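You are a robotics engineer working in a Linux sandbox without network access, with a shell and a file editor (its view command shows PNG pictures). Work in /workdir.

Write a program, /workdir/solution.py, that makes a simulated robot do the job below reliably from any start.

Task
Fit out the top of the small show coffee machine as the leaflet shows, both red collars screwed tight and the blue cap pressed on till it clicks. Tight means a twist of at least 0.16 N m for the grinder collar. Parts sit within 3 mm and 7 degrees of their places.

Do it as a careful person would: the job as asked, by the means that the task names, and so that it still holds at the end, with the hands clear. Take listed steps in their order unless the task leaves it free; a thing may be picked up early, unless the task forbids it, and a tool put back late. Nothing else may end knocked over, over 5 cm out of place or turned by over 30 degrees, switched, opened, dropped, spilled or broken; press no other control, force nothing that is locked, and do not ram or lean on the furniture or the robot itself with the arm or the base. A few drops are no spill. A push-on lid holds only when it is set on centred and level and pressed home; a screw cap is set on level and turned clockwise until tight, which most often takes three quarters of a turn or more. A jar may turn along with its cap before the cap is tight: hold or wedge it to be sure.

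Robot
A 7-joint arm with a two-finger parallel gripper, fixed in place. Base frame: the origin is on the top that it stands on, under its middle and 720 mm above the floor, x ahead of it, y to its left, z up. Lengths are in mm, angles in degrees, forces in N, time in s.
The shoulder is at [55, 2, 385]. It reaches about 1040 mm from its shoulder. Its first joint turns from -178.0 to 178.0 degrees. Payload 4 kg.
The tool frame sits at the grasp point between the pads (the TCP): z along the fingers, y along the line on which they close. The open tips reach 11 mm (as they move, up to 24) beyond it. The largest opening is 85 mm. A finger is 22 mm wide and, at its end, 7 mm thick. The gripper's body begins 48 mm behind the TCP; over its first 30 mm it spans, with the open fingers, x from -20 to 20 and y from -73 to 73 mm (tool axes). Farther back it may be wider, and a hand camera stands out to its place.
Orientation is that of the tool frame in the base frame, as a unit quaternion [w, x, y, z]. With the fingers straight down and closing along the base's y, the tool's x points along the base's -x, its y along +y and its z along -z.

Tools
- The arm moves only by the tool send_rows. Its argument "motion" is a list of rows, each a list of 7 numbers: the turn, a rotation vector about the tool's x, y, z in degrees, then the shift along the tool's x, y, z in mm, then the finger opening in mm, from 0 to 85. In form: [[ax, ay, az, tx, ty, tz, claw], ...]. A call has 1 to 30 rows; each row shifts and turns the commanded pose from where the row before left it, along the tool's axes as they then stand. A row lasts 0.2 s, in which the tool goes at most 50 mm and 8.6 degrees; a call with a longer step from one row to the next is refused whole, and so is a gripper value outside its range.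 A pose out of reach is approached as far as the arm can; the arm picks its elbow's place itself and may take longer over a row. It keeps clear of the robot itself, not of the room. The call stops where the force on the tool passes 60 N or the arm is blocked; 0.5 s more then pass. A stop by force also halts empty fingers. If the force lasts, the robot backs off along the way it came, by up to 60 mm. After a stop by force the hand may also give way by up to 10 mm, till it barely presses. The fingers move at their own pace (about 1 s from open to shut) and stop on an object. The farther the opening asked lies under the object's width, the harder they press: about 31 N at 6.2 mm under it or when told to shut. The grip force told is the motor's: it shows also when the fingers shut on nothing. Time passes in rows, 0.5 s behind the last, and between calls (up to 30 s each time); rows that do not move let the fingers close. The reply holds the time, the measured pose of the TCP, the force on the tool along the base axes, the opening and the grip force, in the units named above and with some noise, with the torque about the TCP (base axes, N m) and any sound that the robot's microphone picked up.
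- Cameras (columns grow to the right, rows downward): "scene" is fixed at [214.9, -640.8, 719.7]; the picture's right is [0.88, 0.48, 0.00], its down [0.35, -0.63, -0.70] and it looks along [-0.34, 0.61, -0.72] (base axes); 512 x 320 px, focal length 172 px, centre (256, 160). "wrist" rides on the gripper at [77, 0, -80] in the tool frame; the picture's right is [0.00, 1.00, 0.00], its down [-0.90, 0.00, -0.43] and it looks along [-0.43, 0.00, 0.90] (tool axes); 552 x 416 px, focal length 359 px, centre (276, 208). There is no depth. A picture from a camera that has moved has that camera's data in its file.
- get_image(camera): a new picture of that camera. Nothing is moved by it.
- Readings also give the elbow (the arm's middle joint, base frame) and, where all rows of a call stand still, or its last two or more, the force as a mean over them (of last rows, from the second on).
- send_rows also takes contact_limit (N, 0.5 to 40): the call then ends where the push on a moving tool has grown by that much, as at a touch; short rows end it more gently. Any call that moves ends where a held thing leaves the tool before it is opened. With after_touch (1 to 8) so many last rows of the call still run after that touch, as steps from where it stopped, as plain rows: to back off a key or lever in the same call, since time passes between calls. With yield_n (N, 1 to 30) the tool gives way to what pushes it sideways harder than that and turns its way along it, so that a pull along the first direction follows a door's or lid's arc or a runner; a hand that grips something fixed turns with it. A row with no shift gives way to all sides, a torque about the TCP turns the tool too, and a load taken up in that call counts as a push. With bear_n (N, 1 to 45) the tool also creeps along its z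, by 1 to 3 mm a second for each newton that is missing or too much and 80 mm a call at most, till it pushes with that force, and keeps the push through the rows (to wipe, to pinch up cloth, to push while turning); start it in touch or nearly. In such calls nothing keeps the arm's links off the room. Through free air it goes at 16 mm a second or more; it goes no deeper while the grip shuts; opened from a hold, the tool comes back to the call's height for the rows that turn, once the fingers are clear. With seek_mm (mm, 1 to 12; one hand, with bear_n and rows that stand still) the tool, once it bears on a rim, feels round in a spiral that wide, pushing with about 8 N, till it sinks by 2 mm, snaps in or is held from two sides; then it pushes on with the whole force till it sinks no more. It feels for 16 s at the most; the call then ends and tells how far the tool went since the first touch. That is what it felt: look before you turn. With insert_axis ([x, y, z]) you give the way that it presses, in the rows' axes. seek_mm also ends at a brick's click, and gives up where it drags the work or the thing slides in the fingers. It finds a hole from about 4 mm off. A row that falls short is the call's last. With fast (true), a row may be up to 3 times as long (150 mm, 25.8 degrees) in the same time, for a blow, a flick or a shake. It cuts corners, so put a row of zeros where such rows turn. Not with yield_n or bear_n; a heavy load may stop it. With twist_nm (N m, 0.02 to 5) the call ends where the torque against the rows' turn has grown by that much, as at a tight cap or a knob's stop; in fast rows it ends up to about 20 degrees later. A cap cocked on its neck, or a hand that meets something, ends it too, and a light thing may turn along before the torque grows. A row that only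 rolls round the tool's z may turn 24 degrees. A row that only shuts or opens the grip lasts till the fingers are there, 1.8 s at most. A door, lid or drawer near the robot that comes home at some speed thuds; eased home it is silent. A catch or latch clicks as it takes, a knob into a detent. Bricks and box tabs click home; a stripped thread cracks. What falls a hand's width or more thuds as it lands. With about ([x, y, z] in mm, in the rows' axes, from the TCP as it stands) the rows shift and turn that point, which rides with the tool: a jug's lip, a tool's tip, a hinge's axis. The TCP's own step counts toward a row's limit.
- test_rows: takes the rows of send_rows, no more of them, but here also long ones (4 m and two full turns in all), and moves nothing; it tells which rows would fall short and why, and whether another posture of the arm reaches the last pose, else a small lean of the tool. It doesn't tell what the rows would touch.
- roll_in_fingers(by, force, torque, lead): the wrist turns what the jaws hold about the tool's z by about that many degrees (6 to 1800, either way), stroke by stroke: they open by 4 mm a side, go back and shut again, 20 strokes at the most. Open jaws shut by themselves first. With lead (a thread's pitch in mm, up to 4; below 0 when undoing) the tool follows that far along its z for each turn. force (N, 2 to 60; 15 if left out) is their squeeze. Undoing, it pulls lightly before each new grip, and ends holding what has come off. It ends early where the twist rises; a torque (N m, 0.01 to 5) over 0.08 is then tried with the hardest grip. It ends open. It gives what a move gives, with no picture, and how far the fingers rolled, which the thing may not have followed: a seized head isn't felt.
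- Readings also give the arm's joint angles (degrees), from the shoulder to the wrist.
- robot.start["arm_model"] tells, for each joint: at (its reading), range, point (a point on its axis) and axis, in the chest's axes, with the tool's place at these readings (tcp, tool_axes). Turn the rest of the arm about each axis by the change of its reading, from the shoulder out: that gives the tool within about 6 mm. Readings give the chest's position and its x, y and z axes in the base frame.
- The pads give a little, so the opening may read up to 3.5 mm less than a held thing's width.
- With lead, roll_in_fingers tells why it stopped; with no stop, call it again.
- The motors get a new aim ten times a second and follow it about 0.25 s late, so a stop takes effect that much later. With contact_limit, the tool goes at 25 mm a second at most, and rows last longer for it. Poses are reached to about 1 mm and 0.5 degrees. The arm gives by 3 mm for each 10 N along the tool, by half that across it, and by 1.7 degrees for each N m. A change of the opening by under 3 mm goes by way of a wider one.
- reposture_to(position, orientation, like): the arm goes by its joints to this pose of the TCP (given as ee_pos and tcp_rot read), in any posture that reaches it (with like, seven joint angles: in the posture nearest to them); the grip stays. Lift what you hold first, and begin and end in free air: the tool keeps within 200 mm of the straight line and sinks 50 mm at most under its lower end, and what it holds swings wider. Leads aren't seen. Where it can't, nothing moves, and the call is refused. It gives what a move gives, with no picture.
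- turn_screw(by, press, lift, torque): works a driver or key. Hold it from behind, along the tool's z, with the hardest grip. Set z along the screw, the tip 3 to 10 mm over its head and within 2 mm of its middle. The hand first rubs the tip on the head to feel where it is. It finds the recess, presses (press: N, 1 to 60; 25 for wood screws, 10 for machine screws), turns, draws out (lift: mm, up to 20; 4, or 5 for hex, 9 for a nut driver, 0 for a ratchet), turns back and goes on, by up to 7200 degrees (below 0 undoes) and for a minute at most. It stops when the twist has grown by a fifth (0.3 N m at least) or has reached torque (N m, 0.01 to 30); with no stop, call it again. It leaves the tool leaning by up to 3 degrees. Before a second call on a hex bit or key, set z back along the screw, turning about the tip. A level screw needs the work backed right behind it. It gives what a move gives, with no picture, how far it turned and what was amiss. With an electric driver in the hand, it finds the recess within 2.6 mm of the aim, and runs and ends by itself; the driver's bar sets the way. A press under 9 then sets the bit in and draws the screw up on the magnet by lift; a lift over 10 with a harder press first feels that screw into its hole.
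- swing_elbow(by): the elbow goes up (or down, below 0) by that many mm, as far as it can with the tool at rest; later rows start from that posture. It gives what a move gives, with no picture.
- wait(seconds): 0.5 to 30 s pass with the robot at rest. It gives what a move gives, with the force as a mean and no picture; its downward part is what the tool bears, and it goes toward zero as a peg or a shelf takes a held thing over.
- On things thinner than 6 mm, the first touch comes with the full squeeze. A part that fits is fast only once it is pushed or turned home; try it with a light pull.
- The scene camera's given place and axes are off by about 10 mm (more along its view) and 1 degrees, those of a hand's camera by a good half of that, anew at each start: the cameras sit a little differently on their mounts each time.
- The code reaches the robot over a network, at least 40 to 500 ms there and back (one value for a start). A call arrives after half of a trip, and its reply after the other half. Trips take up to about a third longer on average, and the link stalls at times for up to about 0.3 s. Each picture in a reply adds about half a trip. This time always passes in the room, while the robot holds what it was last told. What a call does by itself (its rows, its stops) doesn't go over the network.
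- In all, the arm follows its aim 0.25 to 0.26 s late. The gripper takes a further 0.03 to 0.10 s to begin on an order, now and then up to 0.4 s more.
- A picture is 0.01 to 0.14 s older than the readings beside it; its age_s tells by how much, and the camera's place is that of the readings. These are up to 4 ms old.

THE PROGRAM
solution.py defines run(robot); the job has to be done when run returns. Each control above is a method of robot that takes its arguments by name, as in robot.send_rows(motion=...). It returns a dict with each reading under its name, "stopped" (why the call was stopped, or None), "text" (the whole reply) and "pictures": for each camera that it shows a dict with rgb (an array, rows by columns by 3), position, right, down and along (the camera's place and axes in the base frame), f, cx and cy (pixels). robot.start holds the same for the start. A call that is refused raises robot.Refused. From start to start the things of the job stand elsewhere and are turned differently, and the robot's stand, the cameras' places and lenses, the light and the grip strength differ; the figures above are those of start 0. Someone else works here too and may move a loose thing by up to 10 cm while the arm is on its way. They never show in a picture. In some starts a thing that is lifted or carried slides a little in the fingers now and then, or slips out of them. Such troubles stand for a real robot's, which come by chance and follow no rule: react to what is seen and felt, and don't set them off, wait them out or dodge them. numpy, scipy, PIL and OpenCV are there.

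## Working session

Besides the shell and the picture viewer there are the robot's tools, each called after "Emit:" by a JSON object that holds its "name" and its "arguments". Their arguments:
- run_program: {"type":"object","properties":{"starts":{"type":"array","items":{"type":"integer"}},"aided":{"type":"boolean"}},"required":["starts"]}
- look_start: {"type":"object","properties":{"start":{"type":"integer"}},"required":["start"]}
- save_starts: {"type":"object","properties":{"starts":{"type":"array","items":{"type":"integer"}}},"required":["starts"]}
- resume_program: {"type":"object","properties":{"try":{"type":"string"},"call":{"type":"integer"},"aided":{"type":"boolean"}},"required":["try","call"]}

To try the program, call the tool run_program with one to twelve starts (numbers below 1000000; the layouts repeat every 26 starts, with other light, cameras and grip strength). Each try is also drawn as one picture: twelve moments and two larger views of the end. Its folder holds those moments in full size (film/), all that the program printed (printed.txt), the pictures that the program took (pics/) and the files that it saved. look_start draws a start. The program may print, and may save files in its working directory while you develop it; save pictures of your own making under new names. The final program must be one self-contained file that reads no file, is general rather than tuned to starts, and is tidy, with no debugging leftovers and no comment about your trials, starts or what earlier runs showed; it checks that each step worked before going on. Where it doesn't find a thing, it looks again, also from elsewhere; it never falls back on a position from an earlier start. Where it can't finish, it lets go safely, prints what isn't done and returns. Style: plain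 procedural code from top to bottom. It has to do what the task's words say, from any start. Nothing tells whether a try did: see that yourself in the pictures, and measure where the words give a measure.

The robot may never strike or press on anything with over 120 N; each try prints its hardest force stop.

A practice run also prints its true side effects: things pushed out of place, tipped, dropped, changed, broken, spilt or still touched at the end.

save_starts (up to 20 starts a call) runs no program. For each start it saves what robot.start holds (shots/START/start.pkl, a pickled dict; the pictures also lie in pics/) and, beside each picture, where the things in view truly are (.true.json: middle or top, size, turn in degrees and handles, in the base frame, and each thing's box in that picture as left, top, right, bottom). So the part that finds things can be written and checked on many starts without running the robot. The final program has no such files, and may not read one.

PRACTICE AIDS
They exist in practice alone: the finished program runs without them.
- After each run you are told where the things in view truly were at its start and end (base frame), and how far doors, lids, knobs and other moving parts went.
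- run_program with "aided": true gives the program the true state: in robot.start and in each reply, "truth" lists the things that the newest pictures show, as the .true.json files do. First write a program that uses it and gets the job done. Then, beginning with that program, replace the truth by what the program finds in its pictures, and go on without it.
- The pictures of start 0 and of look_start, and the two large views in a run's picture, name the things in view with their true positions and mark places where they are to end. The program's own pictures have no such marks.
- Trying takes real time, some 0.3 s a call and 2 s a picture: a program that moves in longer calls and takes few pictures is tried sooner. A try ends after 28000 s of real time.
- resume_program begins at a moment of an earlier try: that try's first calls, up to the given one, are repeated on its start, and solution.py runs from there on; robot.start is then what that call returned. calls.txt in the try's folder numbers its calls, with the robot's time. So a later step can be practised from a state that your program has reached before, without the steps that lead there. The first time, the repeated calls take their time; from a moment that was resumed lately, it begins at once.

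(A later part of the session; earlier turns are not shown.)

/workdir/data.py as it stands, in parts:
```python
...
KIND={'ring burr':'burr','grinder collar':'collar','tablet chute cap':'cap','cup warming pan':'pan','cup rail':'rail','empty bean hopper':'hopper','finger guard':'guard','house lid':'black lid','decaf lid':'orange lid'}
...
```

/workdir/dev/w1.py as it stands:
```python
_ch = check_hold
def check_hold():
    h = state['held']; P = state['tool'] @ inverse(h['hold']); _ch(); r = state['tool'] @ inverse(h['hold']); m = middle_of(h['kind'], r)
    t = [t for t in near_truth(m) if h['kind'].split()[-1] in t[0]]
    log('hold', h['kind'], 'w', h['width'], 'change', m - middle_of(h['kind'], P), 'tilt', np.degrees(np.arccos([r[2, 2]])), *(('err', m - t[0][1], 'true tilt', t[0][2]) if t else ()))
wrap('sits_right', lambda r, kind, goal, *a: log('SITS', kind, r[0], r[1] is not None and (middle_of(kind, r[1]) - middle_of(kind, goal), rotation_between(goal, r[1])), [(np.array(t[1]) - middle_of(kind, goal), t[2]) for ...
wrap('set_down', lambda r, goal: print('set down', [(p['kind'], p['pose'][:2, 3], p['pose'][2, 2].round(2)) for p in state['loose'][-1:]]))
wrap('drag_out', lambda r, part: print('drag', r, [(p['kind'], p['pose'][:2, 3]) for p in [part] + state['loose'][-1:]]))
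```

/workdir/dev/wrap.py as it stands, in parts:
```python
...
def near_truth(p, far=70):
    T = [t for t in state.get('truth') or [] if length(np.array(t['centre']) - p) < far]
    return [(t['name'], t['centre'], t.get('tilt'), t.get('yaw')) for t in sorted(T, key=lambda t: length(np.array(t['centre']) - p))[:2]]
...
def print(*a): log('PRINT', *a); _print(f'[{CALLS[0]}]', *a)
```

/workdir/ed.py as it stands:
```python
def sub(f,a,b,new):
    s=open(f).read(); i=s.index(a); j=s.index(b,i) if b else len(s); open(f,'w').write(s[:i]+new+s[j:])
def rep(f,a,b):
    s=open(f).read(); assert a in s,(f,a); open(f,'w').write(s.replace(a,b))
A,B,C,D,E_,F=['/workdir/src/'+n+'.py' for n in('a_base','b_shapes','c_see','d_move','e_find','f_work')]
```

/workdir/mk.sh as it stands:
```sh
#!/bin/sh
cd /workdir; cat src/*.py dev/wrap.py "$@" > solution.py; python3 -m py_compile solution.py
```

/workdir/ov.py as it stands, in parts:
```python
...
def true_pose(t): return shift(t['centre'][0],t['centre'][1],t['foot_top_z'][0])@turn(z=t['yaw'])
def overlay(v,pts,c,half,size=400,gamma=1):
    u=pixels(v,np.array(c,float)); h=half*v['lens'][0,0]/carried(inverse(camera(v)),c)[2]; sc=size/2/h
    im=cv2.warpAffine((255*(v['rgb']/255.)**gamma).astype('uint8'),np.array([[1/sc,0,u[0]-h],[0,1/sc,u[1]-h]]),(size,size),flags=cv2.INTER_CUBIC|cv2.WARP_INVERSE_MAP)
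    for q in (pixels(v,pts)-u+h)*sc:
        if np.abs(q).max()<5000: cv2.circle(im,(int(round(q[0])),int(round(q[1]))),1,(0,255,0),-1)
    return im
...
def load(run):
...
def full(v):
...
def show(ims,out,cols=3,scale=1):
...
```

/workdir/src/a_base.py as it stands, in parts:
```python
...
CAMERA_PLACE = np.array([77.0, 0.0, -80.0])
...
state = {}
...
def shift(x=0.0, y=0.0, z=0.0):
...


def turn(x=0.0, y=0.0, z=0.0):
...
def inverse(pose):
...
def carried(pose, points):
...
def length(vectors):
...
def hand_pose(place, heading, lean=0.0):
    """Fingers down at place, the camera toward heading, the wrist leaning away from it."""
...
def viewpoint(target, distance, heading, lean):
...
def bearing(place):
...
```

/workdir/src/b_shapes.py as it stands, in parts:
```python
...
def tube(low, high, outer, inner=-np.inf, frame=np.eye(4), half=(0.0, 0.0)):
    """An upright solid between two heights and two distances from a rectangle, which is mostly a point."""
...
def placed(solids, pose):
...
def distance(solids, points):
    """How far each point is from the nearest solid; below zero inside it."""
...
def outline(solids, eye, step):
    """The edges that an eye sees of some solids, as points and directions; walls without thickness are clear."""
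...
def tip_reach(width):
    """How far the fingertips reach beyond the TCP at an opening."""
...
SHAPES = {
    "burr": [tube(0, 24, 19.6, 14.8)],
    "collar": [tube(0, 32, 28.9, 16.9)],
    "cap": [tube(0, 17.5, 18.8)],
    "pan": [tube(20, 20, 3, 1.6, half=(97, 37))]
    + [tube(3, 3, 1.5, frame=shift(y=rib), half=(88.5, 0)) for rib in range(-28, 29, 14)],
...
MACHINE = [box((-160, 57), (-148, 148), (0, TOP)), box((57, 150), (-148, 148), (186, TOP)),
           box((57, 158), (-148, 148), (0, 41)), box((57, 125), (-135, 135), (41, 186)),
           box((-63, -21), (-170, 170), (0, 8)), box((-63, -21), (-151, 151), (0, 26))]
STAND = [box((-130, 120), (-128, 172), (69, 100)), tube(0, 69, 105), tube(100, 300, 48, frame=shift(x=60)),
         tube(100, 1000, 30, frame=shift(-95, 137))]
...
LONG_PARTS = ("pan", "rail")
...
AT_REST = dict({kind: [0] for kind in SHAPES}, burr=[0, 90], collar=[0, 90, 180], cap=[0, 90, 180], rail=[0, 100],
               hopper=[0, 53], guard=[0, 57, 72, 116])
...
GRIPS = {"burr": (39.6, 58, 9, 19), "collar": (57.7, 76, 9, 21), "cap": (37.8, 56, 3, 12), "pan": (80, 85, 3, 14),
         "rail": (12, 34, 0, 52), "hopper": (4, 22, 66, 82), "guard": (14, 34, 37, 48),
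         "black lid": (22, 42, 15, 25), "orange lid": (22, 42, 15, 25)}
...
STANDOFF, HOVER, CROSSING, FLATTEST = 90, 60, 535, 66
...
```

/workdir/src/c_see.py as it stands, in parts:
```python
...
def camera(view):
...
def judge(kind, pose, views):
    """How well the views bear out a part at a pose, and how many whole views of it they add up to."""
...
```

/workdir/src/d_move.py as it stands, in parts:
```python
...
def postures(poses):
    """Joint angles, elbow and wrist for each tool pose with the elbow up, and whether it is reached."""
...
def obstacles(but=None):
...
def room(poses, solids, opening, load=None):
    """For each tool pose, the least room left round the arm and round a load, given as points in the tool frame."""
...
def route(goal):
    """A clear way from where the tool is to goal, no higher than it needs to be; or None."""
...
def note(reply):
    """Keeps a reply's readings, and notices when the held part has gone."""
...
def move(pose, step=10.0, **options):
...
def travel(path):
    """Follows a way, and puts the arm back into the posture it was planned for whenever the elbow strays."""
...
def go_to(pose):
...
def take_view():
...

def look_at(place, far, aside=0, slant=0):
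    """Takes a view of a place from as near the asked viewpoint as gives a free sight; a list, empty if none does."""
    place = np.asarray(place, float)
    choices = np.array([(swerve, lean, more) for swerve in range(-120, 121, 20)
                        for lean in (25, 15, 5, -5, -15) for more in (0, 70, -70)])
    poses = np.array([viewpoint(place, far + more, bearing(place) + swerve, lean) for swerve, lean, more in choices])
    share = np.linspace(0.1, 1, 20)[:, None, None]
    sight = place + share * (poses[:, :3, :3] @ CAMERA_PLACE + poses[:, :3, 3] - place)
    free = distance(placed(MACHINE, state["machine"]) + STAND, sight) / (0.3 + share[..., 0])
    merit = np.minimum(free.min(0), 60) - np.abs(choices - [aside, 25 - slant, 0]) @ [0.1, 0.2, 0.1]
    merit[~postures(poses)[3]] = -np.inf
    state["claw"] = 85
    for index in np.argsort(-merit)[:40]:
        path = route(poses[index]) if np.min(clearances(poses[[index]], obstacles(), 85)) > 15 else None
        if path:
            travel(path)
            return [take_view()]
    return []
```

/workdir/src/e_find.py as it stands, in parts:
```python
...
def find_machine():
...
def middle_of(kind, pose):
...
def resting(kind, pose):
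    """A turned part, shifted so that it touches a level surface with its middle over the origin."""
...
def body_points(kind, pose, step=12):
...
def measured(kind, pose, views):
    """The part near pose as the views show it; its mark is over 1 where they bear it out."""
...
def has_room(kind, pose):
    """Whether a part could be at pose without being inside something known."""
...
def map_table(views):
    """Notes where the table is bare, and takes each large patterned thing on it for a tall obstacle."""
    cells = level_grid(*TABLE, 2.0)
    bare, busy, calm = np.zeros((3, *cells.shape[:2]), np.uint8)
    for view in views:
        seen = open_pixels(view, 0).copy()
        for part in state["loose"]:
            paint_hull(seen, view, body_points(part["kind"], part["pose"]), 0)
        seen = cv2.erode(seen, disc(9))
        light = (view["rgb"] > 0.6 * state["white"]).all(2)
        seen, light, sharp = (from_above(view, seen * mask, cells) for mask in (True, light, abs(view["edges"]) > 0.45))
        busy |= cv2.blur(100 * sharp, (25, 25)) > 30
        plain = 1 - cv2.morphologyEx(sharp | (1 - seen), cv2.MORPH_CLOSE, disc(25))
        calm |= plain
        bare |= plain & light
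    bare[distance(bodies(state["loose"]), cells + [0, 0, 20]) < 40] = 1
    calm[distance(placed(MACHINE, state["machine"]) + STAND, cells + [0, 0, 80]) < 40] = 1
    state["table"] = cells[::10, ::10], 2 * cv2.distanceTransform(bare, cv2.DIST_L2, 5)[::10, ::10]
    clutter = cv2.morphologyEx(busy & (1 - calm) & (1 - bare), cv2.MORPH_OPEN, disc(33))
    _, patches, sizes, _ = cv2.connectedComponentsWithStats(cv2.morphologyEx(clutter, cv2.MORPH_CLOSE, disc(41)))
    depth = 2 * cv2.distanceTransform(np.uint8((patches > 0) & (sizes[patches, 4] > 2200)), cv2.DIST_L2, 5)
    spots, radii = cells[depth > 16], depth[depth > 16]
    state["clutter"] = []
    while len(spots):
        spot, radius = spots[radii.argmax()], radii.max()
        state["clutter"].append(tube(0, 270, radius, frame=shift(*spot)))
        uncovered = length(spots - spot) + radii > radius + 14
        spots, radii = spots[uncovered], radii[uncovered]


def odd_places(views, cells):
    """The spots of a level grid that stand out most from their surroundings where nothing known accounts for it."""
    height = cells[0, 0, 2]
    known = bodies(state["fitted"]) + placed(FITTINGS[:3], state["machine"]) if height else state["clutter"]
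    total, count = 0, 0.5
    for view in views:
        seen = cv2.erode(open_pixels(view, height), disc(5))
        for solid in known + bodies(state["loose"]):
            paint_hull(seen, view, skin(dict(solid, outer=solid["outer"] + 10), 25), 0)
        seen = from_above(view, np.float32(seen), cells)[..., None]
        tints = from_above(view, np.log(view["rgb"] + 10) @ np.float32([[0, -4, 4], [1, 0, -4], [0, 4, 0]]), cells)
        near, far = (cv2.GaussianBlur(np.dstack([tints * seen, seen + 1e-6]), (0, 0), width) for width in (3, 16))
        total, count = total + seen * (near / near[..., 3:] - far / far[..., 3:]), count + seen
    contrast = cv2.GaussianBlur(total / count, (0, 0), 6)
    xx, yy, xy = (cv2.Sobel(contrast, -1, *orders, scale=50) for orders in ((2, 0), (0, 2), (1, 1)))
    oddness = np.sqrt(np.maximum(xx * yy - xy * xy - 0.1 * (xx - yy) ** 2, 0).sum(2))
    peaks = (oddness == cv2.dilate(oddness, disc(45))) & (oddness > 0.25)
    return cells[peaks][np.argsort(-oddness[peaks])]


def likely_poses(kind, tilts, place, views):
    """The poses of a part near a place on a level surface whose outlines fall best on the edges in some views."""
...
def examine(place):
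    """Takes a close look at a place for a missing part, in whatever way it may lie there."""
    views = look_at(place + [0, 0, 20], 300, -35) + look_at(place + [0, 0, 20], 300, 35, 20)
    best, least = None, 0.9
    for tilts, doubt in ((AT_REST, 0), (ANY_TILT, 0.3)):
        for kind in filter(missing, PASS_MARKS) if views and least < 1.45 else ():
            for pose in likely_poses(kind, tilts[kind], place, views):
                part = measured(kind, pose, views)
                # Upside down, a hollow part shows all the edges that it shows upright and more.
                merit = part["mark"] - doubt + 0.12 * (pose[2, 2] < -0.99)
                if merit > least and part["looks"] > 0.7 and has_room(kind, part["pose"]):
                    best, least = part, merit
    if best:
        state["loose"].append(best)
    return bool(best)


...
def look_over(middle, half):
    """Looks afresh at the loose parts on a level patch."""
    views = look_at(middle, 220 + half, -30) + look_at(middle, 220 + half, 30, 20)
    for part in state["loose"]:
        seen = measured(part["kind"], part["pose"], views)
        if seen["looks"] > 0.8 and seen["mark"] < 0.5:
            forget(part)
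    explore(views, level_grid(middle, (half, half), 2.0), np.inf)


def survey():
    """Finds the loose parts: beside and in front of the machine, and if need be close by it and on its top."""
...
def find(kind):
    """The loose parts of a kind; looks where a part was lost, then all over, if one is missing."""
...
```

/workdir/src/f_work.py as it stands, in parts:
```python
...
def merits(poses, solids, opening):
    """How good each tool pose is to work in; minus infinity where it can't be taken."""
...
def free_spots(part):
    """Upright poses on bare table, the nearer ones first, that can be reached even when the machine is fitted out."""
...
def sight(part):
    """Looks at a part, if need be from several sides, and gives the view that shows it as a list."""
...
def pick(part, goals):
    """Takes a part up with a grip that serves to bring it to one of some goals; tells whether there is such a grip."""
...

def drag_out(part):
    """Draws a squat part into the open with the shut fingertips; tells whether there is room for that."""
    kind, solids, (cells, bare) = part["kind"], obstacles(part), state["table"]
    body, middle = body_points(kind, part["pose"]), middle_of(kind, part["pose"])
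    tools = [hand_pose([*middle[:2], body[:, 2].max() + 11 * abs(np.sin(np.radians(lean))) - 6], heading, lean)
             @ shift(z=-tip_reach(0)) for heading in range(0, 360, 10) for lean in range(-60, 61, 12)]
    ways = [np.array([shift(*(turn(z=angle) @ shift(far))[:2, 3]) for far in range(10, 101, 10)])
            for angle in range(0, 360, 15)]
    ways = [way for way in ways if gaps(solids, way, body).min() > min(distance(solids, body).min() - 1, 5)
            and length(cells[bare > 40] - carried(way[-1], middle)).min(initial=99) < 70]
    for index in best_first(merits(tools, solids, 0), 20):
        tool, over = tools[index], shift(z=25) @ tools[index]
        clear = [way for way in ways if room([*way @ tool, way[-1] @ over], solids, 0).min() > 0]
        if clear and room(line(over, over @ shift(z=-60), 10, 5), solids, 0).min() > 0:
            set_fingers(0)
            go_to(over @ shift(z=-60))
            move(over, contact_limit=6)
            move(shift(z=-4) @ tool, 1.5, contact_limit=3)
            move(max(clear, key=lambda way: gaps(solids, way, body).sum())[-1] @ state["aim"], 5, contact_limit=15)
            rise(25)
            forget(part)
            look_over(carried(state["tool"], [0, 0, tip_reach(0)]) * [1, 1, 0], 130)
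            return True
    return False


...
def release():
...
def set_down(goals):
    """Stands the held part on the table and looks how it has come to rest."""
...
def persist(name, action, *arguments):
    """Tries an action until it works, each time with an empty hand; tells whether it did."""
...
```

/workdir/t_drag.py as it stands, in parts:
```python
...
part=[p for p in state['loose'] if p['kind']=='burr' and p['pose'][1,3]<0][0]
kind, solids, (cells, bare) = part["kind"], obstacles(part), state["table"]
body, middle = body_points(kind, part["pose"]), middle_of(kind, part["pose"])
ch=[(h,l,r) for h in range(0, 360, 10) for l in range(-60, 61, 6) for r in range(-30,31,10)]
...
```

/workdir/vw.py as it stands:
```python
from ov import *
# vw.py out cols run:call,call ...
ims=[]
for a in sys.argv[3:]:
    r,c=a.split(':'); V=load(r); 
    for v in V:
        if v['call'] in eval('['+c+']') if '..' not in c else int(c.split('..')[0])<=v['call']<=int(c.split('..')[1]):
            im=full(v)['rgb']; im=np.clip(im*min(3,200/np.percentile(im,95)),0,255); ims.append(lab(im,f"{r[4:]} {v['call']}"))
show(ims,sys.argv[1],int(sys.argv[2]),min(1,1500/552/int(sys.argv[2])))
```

View /workdir/runs/021_start42/film.png

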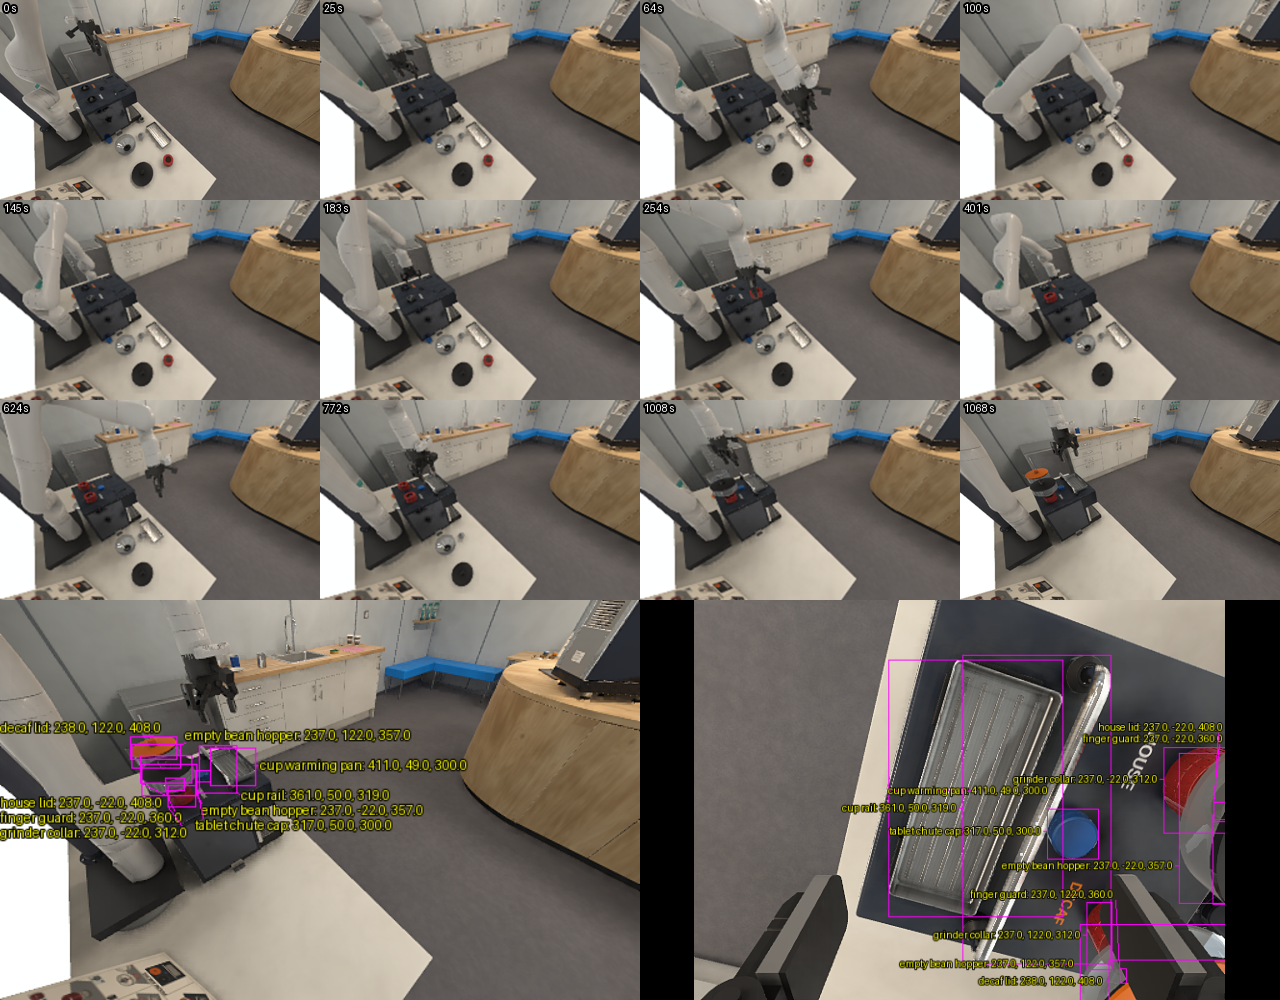

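```bash
cd /workdir && export OMP_NUM_THREADS=1 OPENBLAS_NUM_THREADS=1 && cp -r src bak/src_021 && python3 - <<'E'
from ed import *
sub(E_,'    depth = 2 * cv2.distanceTransform(np.uint8((patches > 0)','\n\ndef odd_places','''    state["clutter"] = []
    for patch in np.flatnonzero(sizes[:, 4] > 2200)[1:]:
        # The one very large thing is the leaflet's board, which leans toward the wall.
        lean = 30 * (sizes[patch, 4] > 14000)
        depth = 2 * cv2.distanceTransform(np.uint8(patches == patch), cv2.DIST_L2, 5)
        spots, radii = cells[depth > 16], depth[depth > 16]
        while len(spots):
            spot, radius = spots[radii.argmax()], radii.max()
            state["clutter"].append(tube(0, 270 + 2 * lean, radius,
                                         frame=shift(*spot) @ shift(radius) @ turn(y=-lean) @ shift(-radius)))
            uncovered = length(spots - spot) + radii > radius + 14
            spots, radii = spots[uncovered], radii[uncovered]
    state["dbg"] = sizes
''')
E
cat t_map.py; cat > t_cl.py <<'E'
from ov import *
lay=pickle.load(open('layouts.pkl','rb'))
def one(r):
    V=load(r); s=int(r.split('start')[1])%26
    views=[full(v) for v in V if 'survey' in v['who'] and 'examine' not in v['who']][:10]
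    ym,L=lay[s]; state['loose']=[dict(kind=KIND[t['name']],pose=true_pose(t)) for t in L if t['name'] in KIND]; state['fitted']=[]
    map_table(views)
    T={(t['name'],int(t['centre'][1])):t for v in V for t in v['truth'] or [] if t['name'] in('leaflet','coffee bag')}
    o=[]
    for t in T.values():
        a,b,h=np.array(t['size'])/[2,2,1]
        if t['name']=='leaflet': P=[(x,-b+2*b*k,h*k) for x in (a,a-100,0) for k in (0.1,.5,.75,1)]
        else: P=[(x,0,z) for x in (-a,0,a) for z in (20,h)]
        o.append((t['name'][:3],distance(state['clutter'],carried(true_pose(t),P)).astype(int).tolist()))
    return r,sorted(state['dbg'][1:,4].tolist())[::-1][:3],len(state['clutter']),o
from multiprocessing import Pool
for x in Pool(2).map(one,sorted(d.split('/')[-1] for d in glob.glob('runs/02[01]_*'))): print(*x)
E
python3 t_cl.py
```

```text
from ov import *
import os
cal=pickle.load(open('cal.pkl','rb')); lay=pickle.load(open('layouts.pkl','rb'))
def one(s):
    state['mount_error'],state['machine']=cal[s]; t0=time.time(); state.update(loose=[],fitted=[],held=None,clutter=[])
    V=[make_view(x['pic'],x['tool'],x['width']) for x in survey(s) if x['tag']=='survey']
    if s<9: V=V[:-1]
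    cells=level_grid(*TABLE,2.)
    f=f'/tmp/loose{s}.pkl'
    if os.path.exists(f): state['loose'],state['white']=pickle.load(open(f,'rb'))
    else:
        px=np.vstack([from_above(v,v['rgb'],cells)[80:280:3,::3][from_above(v,open_pixels(v,0),cells)[80:280:3,::3]>0] for v in V]); state['white']=np.median(px,0)
        search(V,cells); pickle.dump((state['loose'],state['white']),open(f,'wb'))
    state['loose']=[p for p in state['loose'] if min(length(middle_of(p['kind'],p['pose'])-t['centre']) for t in lay[s][1])<30]
    map_table(V)
    c=level_grid(*TABLE,4.); tot=0; n=1e-6
    for v in V: m=from_above(v,open_pixels(v,0),c)[...,None].astype('f4'); tot=tot+m*from_above(v,v['rgb'],c); n=n+m
    im=np.uint8(tot/n).copy(); im[abs(distance(state['clutter'],c+[0,0,100]))<3]=(255,0,0)
    for t in lay[s][1]:
        if t['name'] not in KIND: im[abs(distance([tube(-99,99,0.,frame=true_pose(t),half=np.array(t['size'][:2])/2)],c))<2.5]=(0,255,0)
    im[::5,::5][state['table'][1]>38]=(0,0,255)
    if 'dbg' in state: d=cv2.resize(np.uint8(np.clip(state['dbg'],0,255)),im.shape[1::-1],interpolation=cv2.INTER_AREA); im=np.vstack([im,d if d.ndim==3 else np.dstack([d]*3)])
    return lab(im,s)
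if __name__=='__main__':
    from multiprocessing import Pool
    show(Pool(2).map(one,eval(sys.argv[1])),'pics/a.png',4)
020_start37 [23823, 5635] 25 [('cof', [1, 1, -20, -38, -15, -15]), ('cof', [-15, -15, -19, -37, 0, 0]), ('lea', [-1, -26, -34, 1, -14, -30, -40, 0, -13, -29, -39, -9])]
020_start38 [19705, 5812] 34 [('cof', [1, 1, -20, -39, -17, -17]), ('cof', [-17, -17, -19, -36, -1, -1]), ('lea', [16, -8, -21, 7, -16, -31, -41, -10, -16, -32, -43, -3])]
020_start40 [24052, 5592] 29 [('cof', [0, 0, -20, -40, -15, -15]), ('cof', [-15, -15, -19, -37, 3, 3]), ('lea', [13, -14, -31, 8, -12, -31, -42, -3, -13, -31, -42, -6])]
020_start41 [25111, 5613] 29 [('cof', [5, 5, -20, -38, -18, -18]), ('cof', [-16, -16, -19, -37, 1, 1]), ('lea', [-1, -28, -36, 1, -10, -31, -41, -5, -13, -31, -41, -9])]
020_start42 [25093, 5853] 30 [('cof', [-2, -2, -20, -42, -18, -18]), ('cof', [-17, -17, -19, -40, 0, 0]), ('lea', [-6, -31, -39, 1, -14, -32, -41, 2, -13, -30, -40, -3])]
020_start43 [23202, 5786] 33 [('cof', [1, 1, -20, -40, -18, -18]), ('cof', [-17, -17, -19, -41, 5, 5]), ('lea', [-1, -26, -39, 2, -10, -26, -35, -4, -16, -32, -42, -4])]
020_start44 [21475, 5413] 23 [('cof', [0, 0, -20, -40, -16, -16]), ('cof', [-15, -15, -19, -41, 10, 10]), ('lea', [-1, -26, -41, 7, -17, -30, -41, 0, -14, -30, -41, -7])]
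020_start45 [24360, 5657, 259] 29 [('cof', [-2, -2, -20, -41, -16, -16]), ('cof', [-15, -15, -19, -38, 1, 1]), ('lea', [2, -21, -37, 5, -14, -29, -40, -11, -15, -35, -46, -5])]
020_start46 [22081, 5682] 32 [('cof', [3, 3, -20, -38, -17, -17]), ('cof', [-18, -18, -19, -40, 3, 3]), ('lea', [-9, -25, -42, 3, -11, -28, -37, -4, -14, -31, -42, -7])]
020_start47 [23161, 5874] 35 [('cof', [-1, -1, -20, -41, -18, -18]), ('cof', [-17, -17, -19, -42, 1, 1]), ('lea', [-6, -31, -38, 1, -13, -31, -40, -1, -15, -32, -41, -7])]
020_start49 [27030, 5577] 27 [('cof', [1, 1, -20, -39, -15, -15]), ('cof', [-16, -16, -19, -35, 2, 2]), ('lea', [1, -21, -34, -9, -16, -30, -38, -1, -12, -29, -41, -10])]
020_start50 [22245, 5775] 22 [('cof', [-2, -2, -20, -41, -15, -15]), ('cof', [-16, -16, -19, -36, 5, 5]), ('lea', [35, 10, -4, 12, -17, -31, -42, 0, -14, -31, -42, -7])]
021_start13 [22826, 5772] 36 [('cof', [-2, -2, -20, -42, -17, -17]), ('cof', [-17, -17, -19, -41, 1, 1]), ('lea', [8, -18, -27, 5, -13, -29, -40, -6, -12, -30, -41, -7])]
021_start3 [25432, 5800] 37 [('cof', [0, 0, -20, -41, -20, -20]), ('cof', [-19, -19, -19, -42, 7, 7]), ('lea', [-3, -24, -36, 8, -17, -31, -40, 1, -10, -24, -33, -3])]
021_start37 [24910, 5653] 31 [('cof', [0, 0, -20, -40, -13, -13]), ('cof', [-14, -14, -19, -38, 0, 0]), ('lea', [-7, -26, -37, 0, -12, -28, -39, -2, -13, -28, -40, -5])]
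021_start42 [25011, 5830] 30 [('cof', [-2, -2, -20, -41, -15, -15]), ('cof', [-16, -16, -19, -40, -1, -1]), ('lea', [-2, -30, -36, 1, -13, -31, -40, -3, -13, -30, -40, -6])]
021_start47 [23240, 5852] 35 [('cof', [-1, -1, -20, -42, -18, -18]), ('cof', [-17, -17, -19, -41, 1, 1]), ('lea', [-7, -32, -39, 1, -13, -31, -40, -2, -15, -32, -42, -7])]
021_start50 [22153, 5798] 22 [('cof', [-2, -2, -20, -41, -15, -15]), ('cof', [-15, -15, -19, -35, 7, 7]), ('lea', [33, 7, -7, 11, -15, -30, -39, -1, -15, -29, -40, -6])]
```

```bash
cd /workdir && export OMP_NUM_THREADS=1 OPENBLAS_NUM_THREADS=1 && python3 - <<'E'
from ed import *
rep(E_,'''    state["dbg"] = sizes
''','')
rep(E_,'''tube(0, 270 + 2 * lean, radius,
''','''tube(0, 240 + 3 * lean, radius + 4,
''')
sub(D,'def look_at(','','''def look_at(place, far, aside=0, slant=0, earlier=()):
    """Adds to earlier views one of a place, from a new spot as near the asked viewpoint as gives a free sight."""
    place = np.asarray(place, float)
    choices = np.array([(swerve, lean, more) for swerve in range(-140, 141, 20)
                        for lean in (45, 35, 25, 15, 5, -5, -15) for more in (0, 70, -70)])
    poses = np.array([viewpoint(place, far + more, bearing(place) + swerve, lean) for swerve, lean, more in choices])
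    eyes = poses[:, :3, :3] @ CAMERA_PLACE + poses[:, :3, 3]
    share = np.linspace(0.1, 1, 20)[:, None]
    free = distance(placed(MACHINE, state["machine"]) + STAND, place + share[..., None] * (eyes - place)) / (0.3 + share)
    merit = np.minimum(free.min(0), 60) - np.abs(choices - [aside, 25 - slant, 0]) @ [0.1, 0.2, 0.1]
    for view in earlier:
        merit += 0.3 * np.minimum(length(eyes - camera(view)[:3, 3]), 100)
    merit[~postures(poses)[3]] = -np.inf
    state["claw"], poses = 85, poses[np.argsort(-merit)[:90]]
    for pose in poses[room(poses, obstacles(), 85) > 15]:
        path = route(pose)
        if path:
            travel(path)
            return [*earlier, take_view()]
    return list(earlier)


def look_twice(place, far):
    return look_at(place, far, 35, 20, look_at(place, far, -35))
''')
rep(E_,'look_at(place + [0, 0, 20], 300, -35) + look_at(place + [0, 0, 20], 300, 35, 20)','look_twice(place + [0, 0, 20], 300)')
rep(E_,'look_at(middle, 220 + half, -30) + look_at(middle, 220 + half, 30, 20)','look_twice(middle, 220 + half)')
rep(F,'''            and length(cells[bare > 40] - carried(way[-1], middle)).min(initial=99) < 70]''','''            and well_on_table(carried(way[-1], middle))]''')
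rep(F,'''    kind, solids, (cells, bare) = part["kind"], obstacles(part), state["table"]
    body, middle''','''    kind, solids = part["kind"], obstacles(part)
    body, middle''')
rep(F,'def drag_out(part):','''def well_on_table(place):
    cells, bare = state["table"]
    inner = cells[bare > 50][:, :2] - place[:2]
    return length(inner).min(initial=99) < 70 and (inner.min(0) < 0).all() and (inner.max(0) > 0).all()


def drag_out(part):''')
rep(F,'''    tools = [hand_pose([*middle[:2], body[:, 2].max() + 11 * abs(np.sin(np.radians(lean))) - 6], heading, lean)
             @ shift(z=-tip_reach(0)) for heading in range(0, 360, 10) for lean in range(-60, 61, 12)]
''','''    tips = [hand_pose([*middle[:2], body[:, 2].max() - 6], heading, lean) @ turn(x=cant)
            for heading in range(0, 360, 15) for lean in range(-60, 61, 12) for cant in (-20, 0, 20)]
    tools = [shift(z=np.abs(tip[2, :2]) @ [11, 7]) @ tip @ shift(z=-tip_reach(0)) for tip in tips]
''')
E
cat > dev/x6.py <<'E'
def topple(kind, side, lean, tilt, drop=3, xy=None, heading=None):
    """dev: pick a part with a leaning hold and let it go tilted"""
    part = max([p for p in state['loose'] if p['kind'] == kind], key=lambda p: side * p['pose'][1, 3])
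    global holds
    old = holds; hs = [h for h in old(kind) if abs(np.degrees(np.arccos(-h[0][2, 2])) - lean) < 3]
    holds = lambda k: hs
    goals = free_spots(part) if xy is None else [shift(*xy)]
    try: ok = pick(part, goals)
    finally: holds = old
    if not ok: print('no topple plan', kind); return
    hold = state['held']['hold']; solids = obstacles(); load = body_points(kind, inverse(hold))
    for g in goals:
        poses = [g @ shift(z=drop) @ resting(kind, turn(z=yaw) @ turn(x=tilt) @ s) for yaw in range(0, 360, 15) for s in [turn(z=a) for a in ((0, 180) if kind in LONG_PARTS else (0, 90, 180, 270))]]
        m = merits([p @ hold for p in poses], solids, min(85, GRIPS[kind][0] + 14))
        if m.max() > -np.inf: break
    else: print('no topple place', kind); set_down(goals); return
    p = poses[m.argmax()]
    go_to(shift(z=HOVER) @ p @ hold); move(p @ hold, contact_limit=6); release()
    at = middle_of(kind, p) * [1, 1, 0]
    state['lost_at'] = at
    try: find(kind)
    except RuntimeError as e: print(e)
    q = state['loose'][-1]
    print('TOPPLED', kind, tilt, '->', q['kind'], middle_of(q['kind'], q['pose']), int(np.degrees(np.arccos(np.clip(q['pose'][2, 2], -1, 1)))), round(float(q['mark']), 2), near_truth(middle_of(q['kind'], q['pose']))[:1])
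def prepare(robot):
    state.clear()
    state.update(robot=robot, claw=85, sounds="", mount_error=np.eye(4), held=None, loose=[], fitted=[], clutter=[])
    note(robot.start); find_machine(); survey()
E
cat > dev/x7.py <<'E'
def _run(robot):
    prepare(robot)
    for a in (('collar', 1, 65, 135), ('collar', -1, 50, 92), ('cap', 1, 65, 135), ('burr', 1, 50, 92), ('guard', 1, 0, 60), ('guard', -1, 58, 115), ('rail', 1, 32, 80), ('hopper', 1, 0, 50)):
        persist('topple', topple, *a)
    pickle.dump(state['loose'], open('loose.pkl', 'wb'))
E
./mk.sh dev/w1.py dev/x6.py dev/x7.py
```

```text
(no output)
```

Emit:
{"name": "run_program", "arguments": {"starts": [21,2], "aided": true}}

```text
start 21: the program ran to its end; ended at 734 s after 325 calls; force stops 0; side effects: none; picture: runs/022_start21/film.png
truly, at the start (base frame, mm): cup warming pan middle [496.0, -271.0, 10.0], turned 93.0 degrees; cup rail middle [484.0, 410.0, 29.0], turned -100.0 degrees; empty bean hopper middle [244.0, -192.0, 43.0], turned -16.0 degrees; ring burr middle [66.0, 308.0, 12.0], turned 84.0 degrees; empty bean hopper middle [355.0, 289.0, 43.0], turned 67.0 degrees; finger guard middle [279.0, 469.0, 28.0], turned -171.0 degrees; decaf lid middle [104.0, 469.0, 15.0], turned 160.0 degrees; tablet chute cap middle [365.0, -284.0, 10.0], turned 80.0 degrees; grinder collar middle [479.0, -468.0, 16.0], turned 98.0 degrees; grinder collar middle [399.0, 424.0, 16.0], turned -167.0 degrees
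truly, at the end (base frame, mm): cup warming pan middle [496.0, -271.0, 10.0], turned 93.0 degrees; cup rail middle [200.0, 490.0, 29.0], turned 73.0 degrees; ring burr middle [66.0, 308.0, 12.0], turned 84.0 degrees; empty bean hopper middle [299.0, 333.0, 38.0], turned 103.0 degrees; finger guard middle [259.0, 446.0, 23.0], turned -75.0 degrees; decaf lid middle [104.0, 469.0, 15.0], turned 160.0 degrees; grinder collar middle [479.0, -468.0, 16.0], turned 98.0 degrees; grinder collar middle [399.0, 424.0, 16.0], turned -167.0 degrees; coffee bag middle [-68.0, 450.0, 108.0], turned 82.0 degrees; coffee bag middle [-38.0, 609.0, 108.0], turned 73.0 degrees
[136] no topple plan collar
[141] no topple plan collar
[143] no topple plan cap
[149] no topple plan burr
[193] TOPPLED guard 60 -> guard [259.2 446.1  22.1] 59 1.48 [('finger guard', [259.0, 446.0, 23.0], 60, -75.0)]
[215] no topple place guard
[242] set down [('guard', array([ 141.5, -370.2]), np.float64(1.0))]
[260] no topple place rail
[284] set down [('rail', array([198.2, 490.5]), np.float64(1.0))]
[319] TOPPLED hopper 50 -> hopper [298.8 333.1  39.1] 52 1.54 [('empty bean hopper', [299.0, 333.0, 38.0], 53, 103.0)]

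start 2: the program ran to its end; ended at 817 s after 390 calls; force stops 0; side effects: none; picture: runs/022_start2/film.png
truly, at the start (base frame, mm): cup warming pan middle [465.0, -253.0, 10.0], turned 88.0 degrees; cup rail middle [497.0, 382.0, 29.0], turned 92.0 degrees; ring burr middle [362.0, -156.0, 12.0], turned 153.0 degrees; empty bean hopper middle [246.0, -298.0, 43.0], turned 0.0 degrees; finger guard middle [275.0, -439.0, 28.0], turned 177.0 degrees; house lid middle [361.0, -550.0, 15.0], turned 14.0 degrees; ring burr middle [390.0, 406.0, 12.0], turned 4.0 degrees; empty bean hopper middle [193.0, 287.0, 43.0], turned -127.0 degrees; finger guard middle [391.0, 263.0, 28.0], turned 167.0 degrees; decaf lid middle [158.0, 582.0, 15.0], turned -115.0 degrees; tablet chute cap middle [473.0, -441.0, 10.0], turned 23.0 degrees; grinder collar middle [361.0, -304.0, 16.0], turned 86.0 degrees; grinder collar middle [324.0, 559.0, 16.0], turned 17.0 degrees
truly, at the end (base frame, mm): cup rail middle [161.0, 672.0, 29.0], turned 171.0 degrees; empty bean hopper middle [246.0, -298.0, 43.0], turned 0.0 degrees; house lid middle [361.0, -550.0, 15.0], turned 14.0 degrees; ring burr middle [390.0, 406.0, 12.0], turned 4.0 degrees; empty bean hopper middle [140.0, 314.0, 38.0], turned -116.0 degrees; finger guard middle [264.0, 384.0, 18.0], turned 50.0 degrees; decaf lid middle [158.0, 582.0, 15.0], turned -115.0 degrees; grinder collar middle [324.0, 559.0, 16.0], turned 17.0 degrees; coffee bag middle [-68.0, 450.0, 108.0], turned 82.0 degrees; coffee bag middle [-38.0, 609.0, 108.0], turned 73.0 degrees
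[54] no topple plan collar
[60] no topple plan collar
[62] no topple plan cap
[66] no topple plan burr
[276] TOPPLED guard 60 -> guard [244.3 121.7 314.4] 153 1.31 []
[294] no topple place guard
[313] set down [('guard', array([  99.6, -169.7]), np.float64(1.0))]
[332] no topple place rail
[351] set down [('rail', array([156.2, 672.6]), np.float64(1.0))]
[389] TOPPLED hopper 50 -> hopper [140.1 313.4  38.1] 52 1.2 [('empty bean hopper', [140.0, 314.0, 38.0], 53, -116.0)]
```

```bash
cd /workdir && export OMP_NUM_THREADS=1 OPENBLAS_NUM_THREADS=1 && grep -v "^   \." runs/022_start2/log.txt | grep -E "EXAMINE|PRINT|!!|cpu" | cut -c1-200 | head -40; python3 vw.py pics/a.png 3 022_start2:88..112
```

```text
[54 98s] PRINT no topple plan collar
[60 112s] PRINT no topple plan collar
[62 114s] PRINT no topple plan cap
[66 122s] PRINT no topple plan burr
[107 196s] EXAMINE [270. 374.   0.] False [('finger guard', [264.0, 384.0, 18.0], 116, 50.0)]
[112 208s] EXAMINE [ 80. 170.   0.] False []
[146 280s] EXAMINE [  46. -716.    0.] False []
[152 296s] EXAMINE [ 172. -716.    0.] False []
[162 320s] EXAMINE [ 546. -684.    0.] False []
[178 361s] EXAMINE [  0. 814.   0.] False []
[220 447s] EXAMINE [  46. -716.    0.] False []
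[228 467s] EXAMINE [ 172. -716.    0.] False []
[237 489s] EXAMINE [ 546. -684.    0.] False []
[253 534s] EXAMINE [  0. 814.   0.] False []
[276 585s] EXAMINE [287.1 112.2 290. ] [('guard', array([244.3, 121.7, 314.4]), 153, 1.31)] []
[276 585s] PRINT TOPPLED guard 60 -> guard [244.3 121.7 314.4] 153 1.31 []
[294 625s] PRINT no topple place guard
[313 658s] EXAMINE [ 100. -170.    0.] [('guard', array([  99.6, -169.7,   28. ]), 0, 1.35)] [('finger guard', [100.0, -170.0, 28.0], 0, 91.0)]
[313 658s] PRINT set down [('guard', array([  99.6, -169.7]), np.float64(1.0))]
[332 699s] PRINT no topple place rail
[351 739s] EXAMINE [160. 670.   0.] [('rail', array([156.2, 672.6,  29. ]), 0, 1.54)] [('cup rail', [161.0, 672.0, 29.0], 0, 171.0)]
[351 739s] PRINT set down [('rail', array([156.2, 672.6]), np.float64(1.0))]
[389 817s] EXAMINE [140.3 314.2   0. ] [('hopper', array([140.1, 313.4,  38.1]), 52, 1.2)] [('empty bean hopper', [140.0, 314.0, 38.0], 53, -116.0)]
[389 817s] PRINT TOPPLED hopper 50 -> hopper [140.1 313.4  38.1] 52 1.2 [('empty bean hopper', [140.0, 314.0, 38.0], 53, -116.0)]
[389 817s] cpu 134.109507997
```

View /workdir/pics/a.png

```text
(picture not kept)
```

```bash
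cd /workdir && export OMP_NUM_THREADS=1 OPENBLAS_NUM_THREADS=1 && cat > t_g.py <<'E'
from ov import *
V=load('022_start2'); views=[full(v) for v in V if v['call'] in (103,107)]
state['loose']=[p for p in state['loose'] if not(p['kind']=='guard' and p['pose'][2,3]>200)]
place=np.array([270.,374,0]); t0=time.time()
tilt=lambda P:int(np.degrees(np.arccos(np.clip(P[2,2],-1,1))))
ps=likely_poses('guard',AT_REST['guard'],place,views); print(time.time()-t0)
R=[]
for p in ps:
    m=measured('guard',p,views); R.append(m); print(tilt(p),middle_of('guard',p),'->',tilt(m['pose']),middle_of('guard',m['pose']),m['pose'][:3,2],round(m['mark'],2),round(m['looks'],2),has_room('guard',m['pose']),judge('guard',m['pose'],views), [round(judge('guard',m['pose'],[v])[0],2) for v in views])
ims=[]
for m in [R[0],max(R,key=lambda m:m['mark'])]:
  for v in views:
    P=m['pose']; pts,_=outline(SHAPES['guard'],carried(inverse(P),camera(v)[:3,3]),1.5); ims.append(overlay(v,carried(P,pts),[264,384,18],42,370))
show(ims,'pics/a.png',4)
E
python3 t_g.py
```

```text
0.9412381649017334
115 [265.5  382.    18.57] -> 112 [264.72 383.25  18.61] [-0.57  0.73 -0.38] 0.81 2.0 True (np.float64(0.3873201766925591), np.float64(2.0), array([0.61, 0.63, 0.65])) [np.float64(0.43), np.float64(0.34)]
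116 [265.5  382.    18.57] -> 115 [264.83 382.19  20.7 ] [-0.62  0.66 -0.43] 0.75 2.0 True (np.float64(0.36238085708620504), np.float64(2.0), array([0.6 , 0.61, 0.63])) [np.float64(0.44), np.float64(0.28)]
57 [268.  379.5  22.8] -> 58 [268.17 377.88  18.61] [-0.78  0.34  0.52] 0.57 2.0 True (np.float64(0.2737196979223922), np.float64(2.0), array([0.58, 0.6 , 0.62])) [np.float64(0.27), np.float64(0.27)]
0 [265.5 379.5  28. ] -> 0 [265.45 379.43  28.  ] [0. 0. 1.] 0.48 2.0 True (np.float64(0.23035323802302898), np.float64(2.0), array([0.6 , 0.61, 0.63])) [np.float64(0.25), np.float64(0.21)]
116 [258.   389.5   18.57] -> 114 [257.03 390.72  19.13] [-0.28 -0.87 -0.41] 0.44 2.0 True (np.float64(0.21278932032861878), np.float64(2.0), array([0.62, 0.64, 0.65])) [np.float64(0.16), np.float64(0.27)]
57 [255.5 387.   22.8] -> 57 [255.17 386.83  21.52] [0.76 0.38 0.53] 0.43 2.0 True (np.float64(0.20680010840741792), np.float64(2.0), array([0.64, 0.65, 0.66])) [np.float64(0.21), np.float64(0.2)]
57 [255.5 387.   22.8] -> 56 [255.57 386.67  20.86] [0.84 0.   0.55] 0.43 2.0 True (np.float64(0.20657377988066938), np.float64(2.0), array([0.62, 0.63, 0.64])) [np.float64(0.21), np.float64(0.2)]
57 [258.  387.   22.8] -> 57 [257.53 387.21  23.18] [0.84 0.13 0.53] 0.43 2.0 True (np.float64(0.20440430897989414), np.float64(2.0), array([0.62, 0.64, 0.64])) [np.float64(0.25), np.float64(0.16)]
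116 [260.5  392.    18.57] -> 117 [260.08 392.07  19.32] [ 0.41 -0.79 -0.45] 0.39 2.0 True (np.float64(0.18713071459366382), np.float64(2.0), array([0.63, 0.65, 0.66])) [np.float64(0.05), np.float64(0.32)]
116 [255.5  389.5   18.57] -> 115 [255.34 389.14  18.02] [ 0.86 -0.28 -0.43] 0.39 2.0 True (np.float64(0.18844139881188887), np.float64(2.0), array([0.61, 0.62, 0.63])) [np.float64(0.14), np.float64(0.23)]
116 [250.5  387.    18.57] -> 116 [250.73 386.12  19.52] [ 0.73 -0.51 -0.45] 0.47 2.0 True (np.float64(0.22753470694929778), np.float64(2.0), array([0.63, 0.64, 0.65])) [np.float64(0.18), np.float64(0.27)]
72 [268.   377.    23.42] -> 70 [268.29 377.34  23.88] [ 0.48 -0.81  0.33] 0.4 2.0 True (np.float64(0.1938796256310235), np.float64(2.0), array([0.6 , 0.62, 0.64])) [np.float64(0.32), np.float64(0.07)]
```

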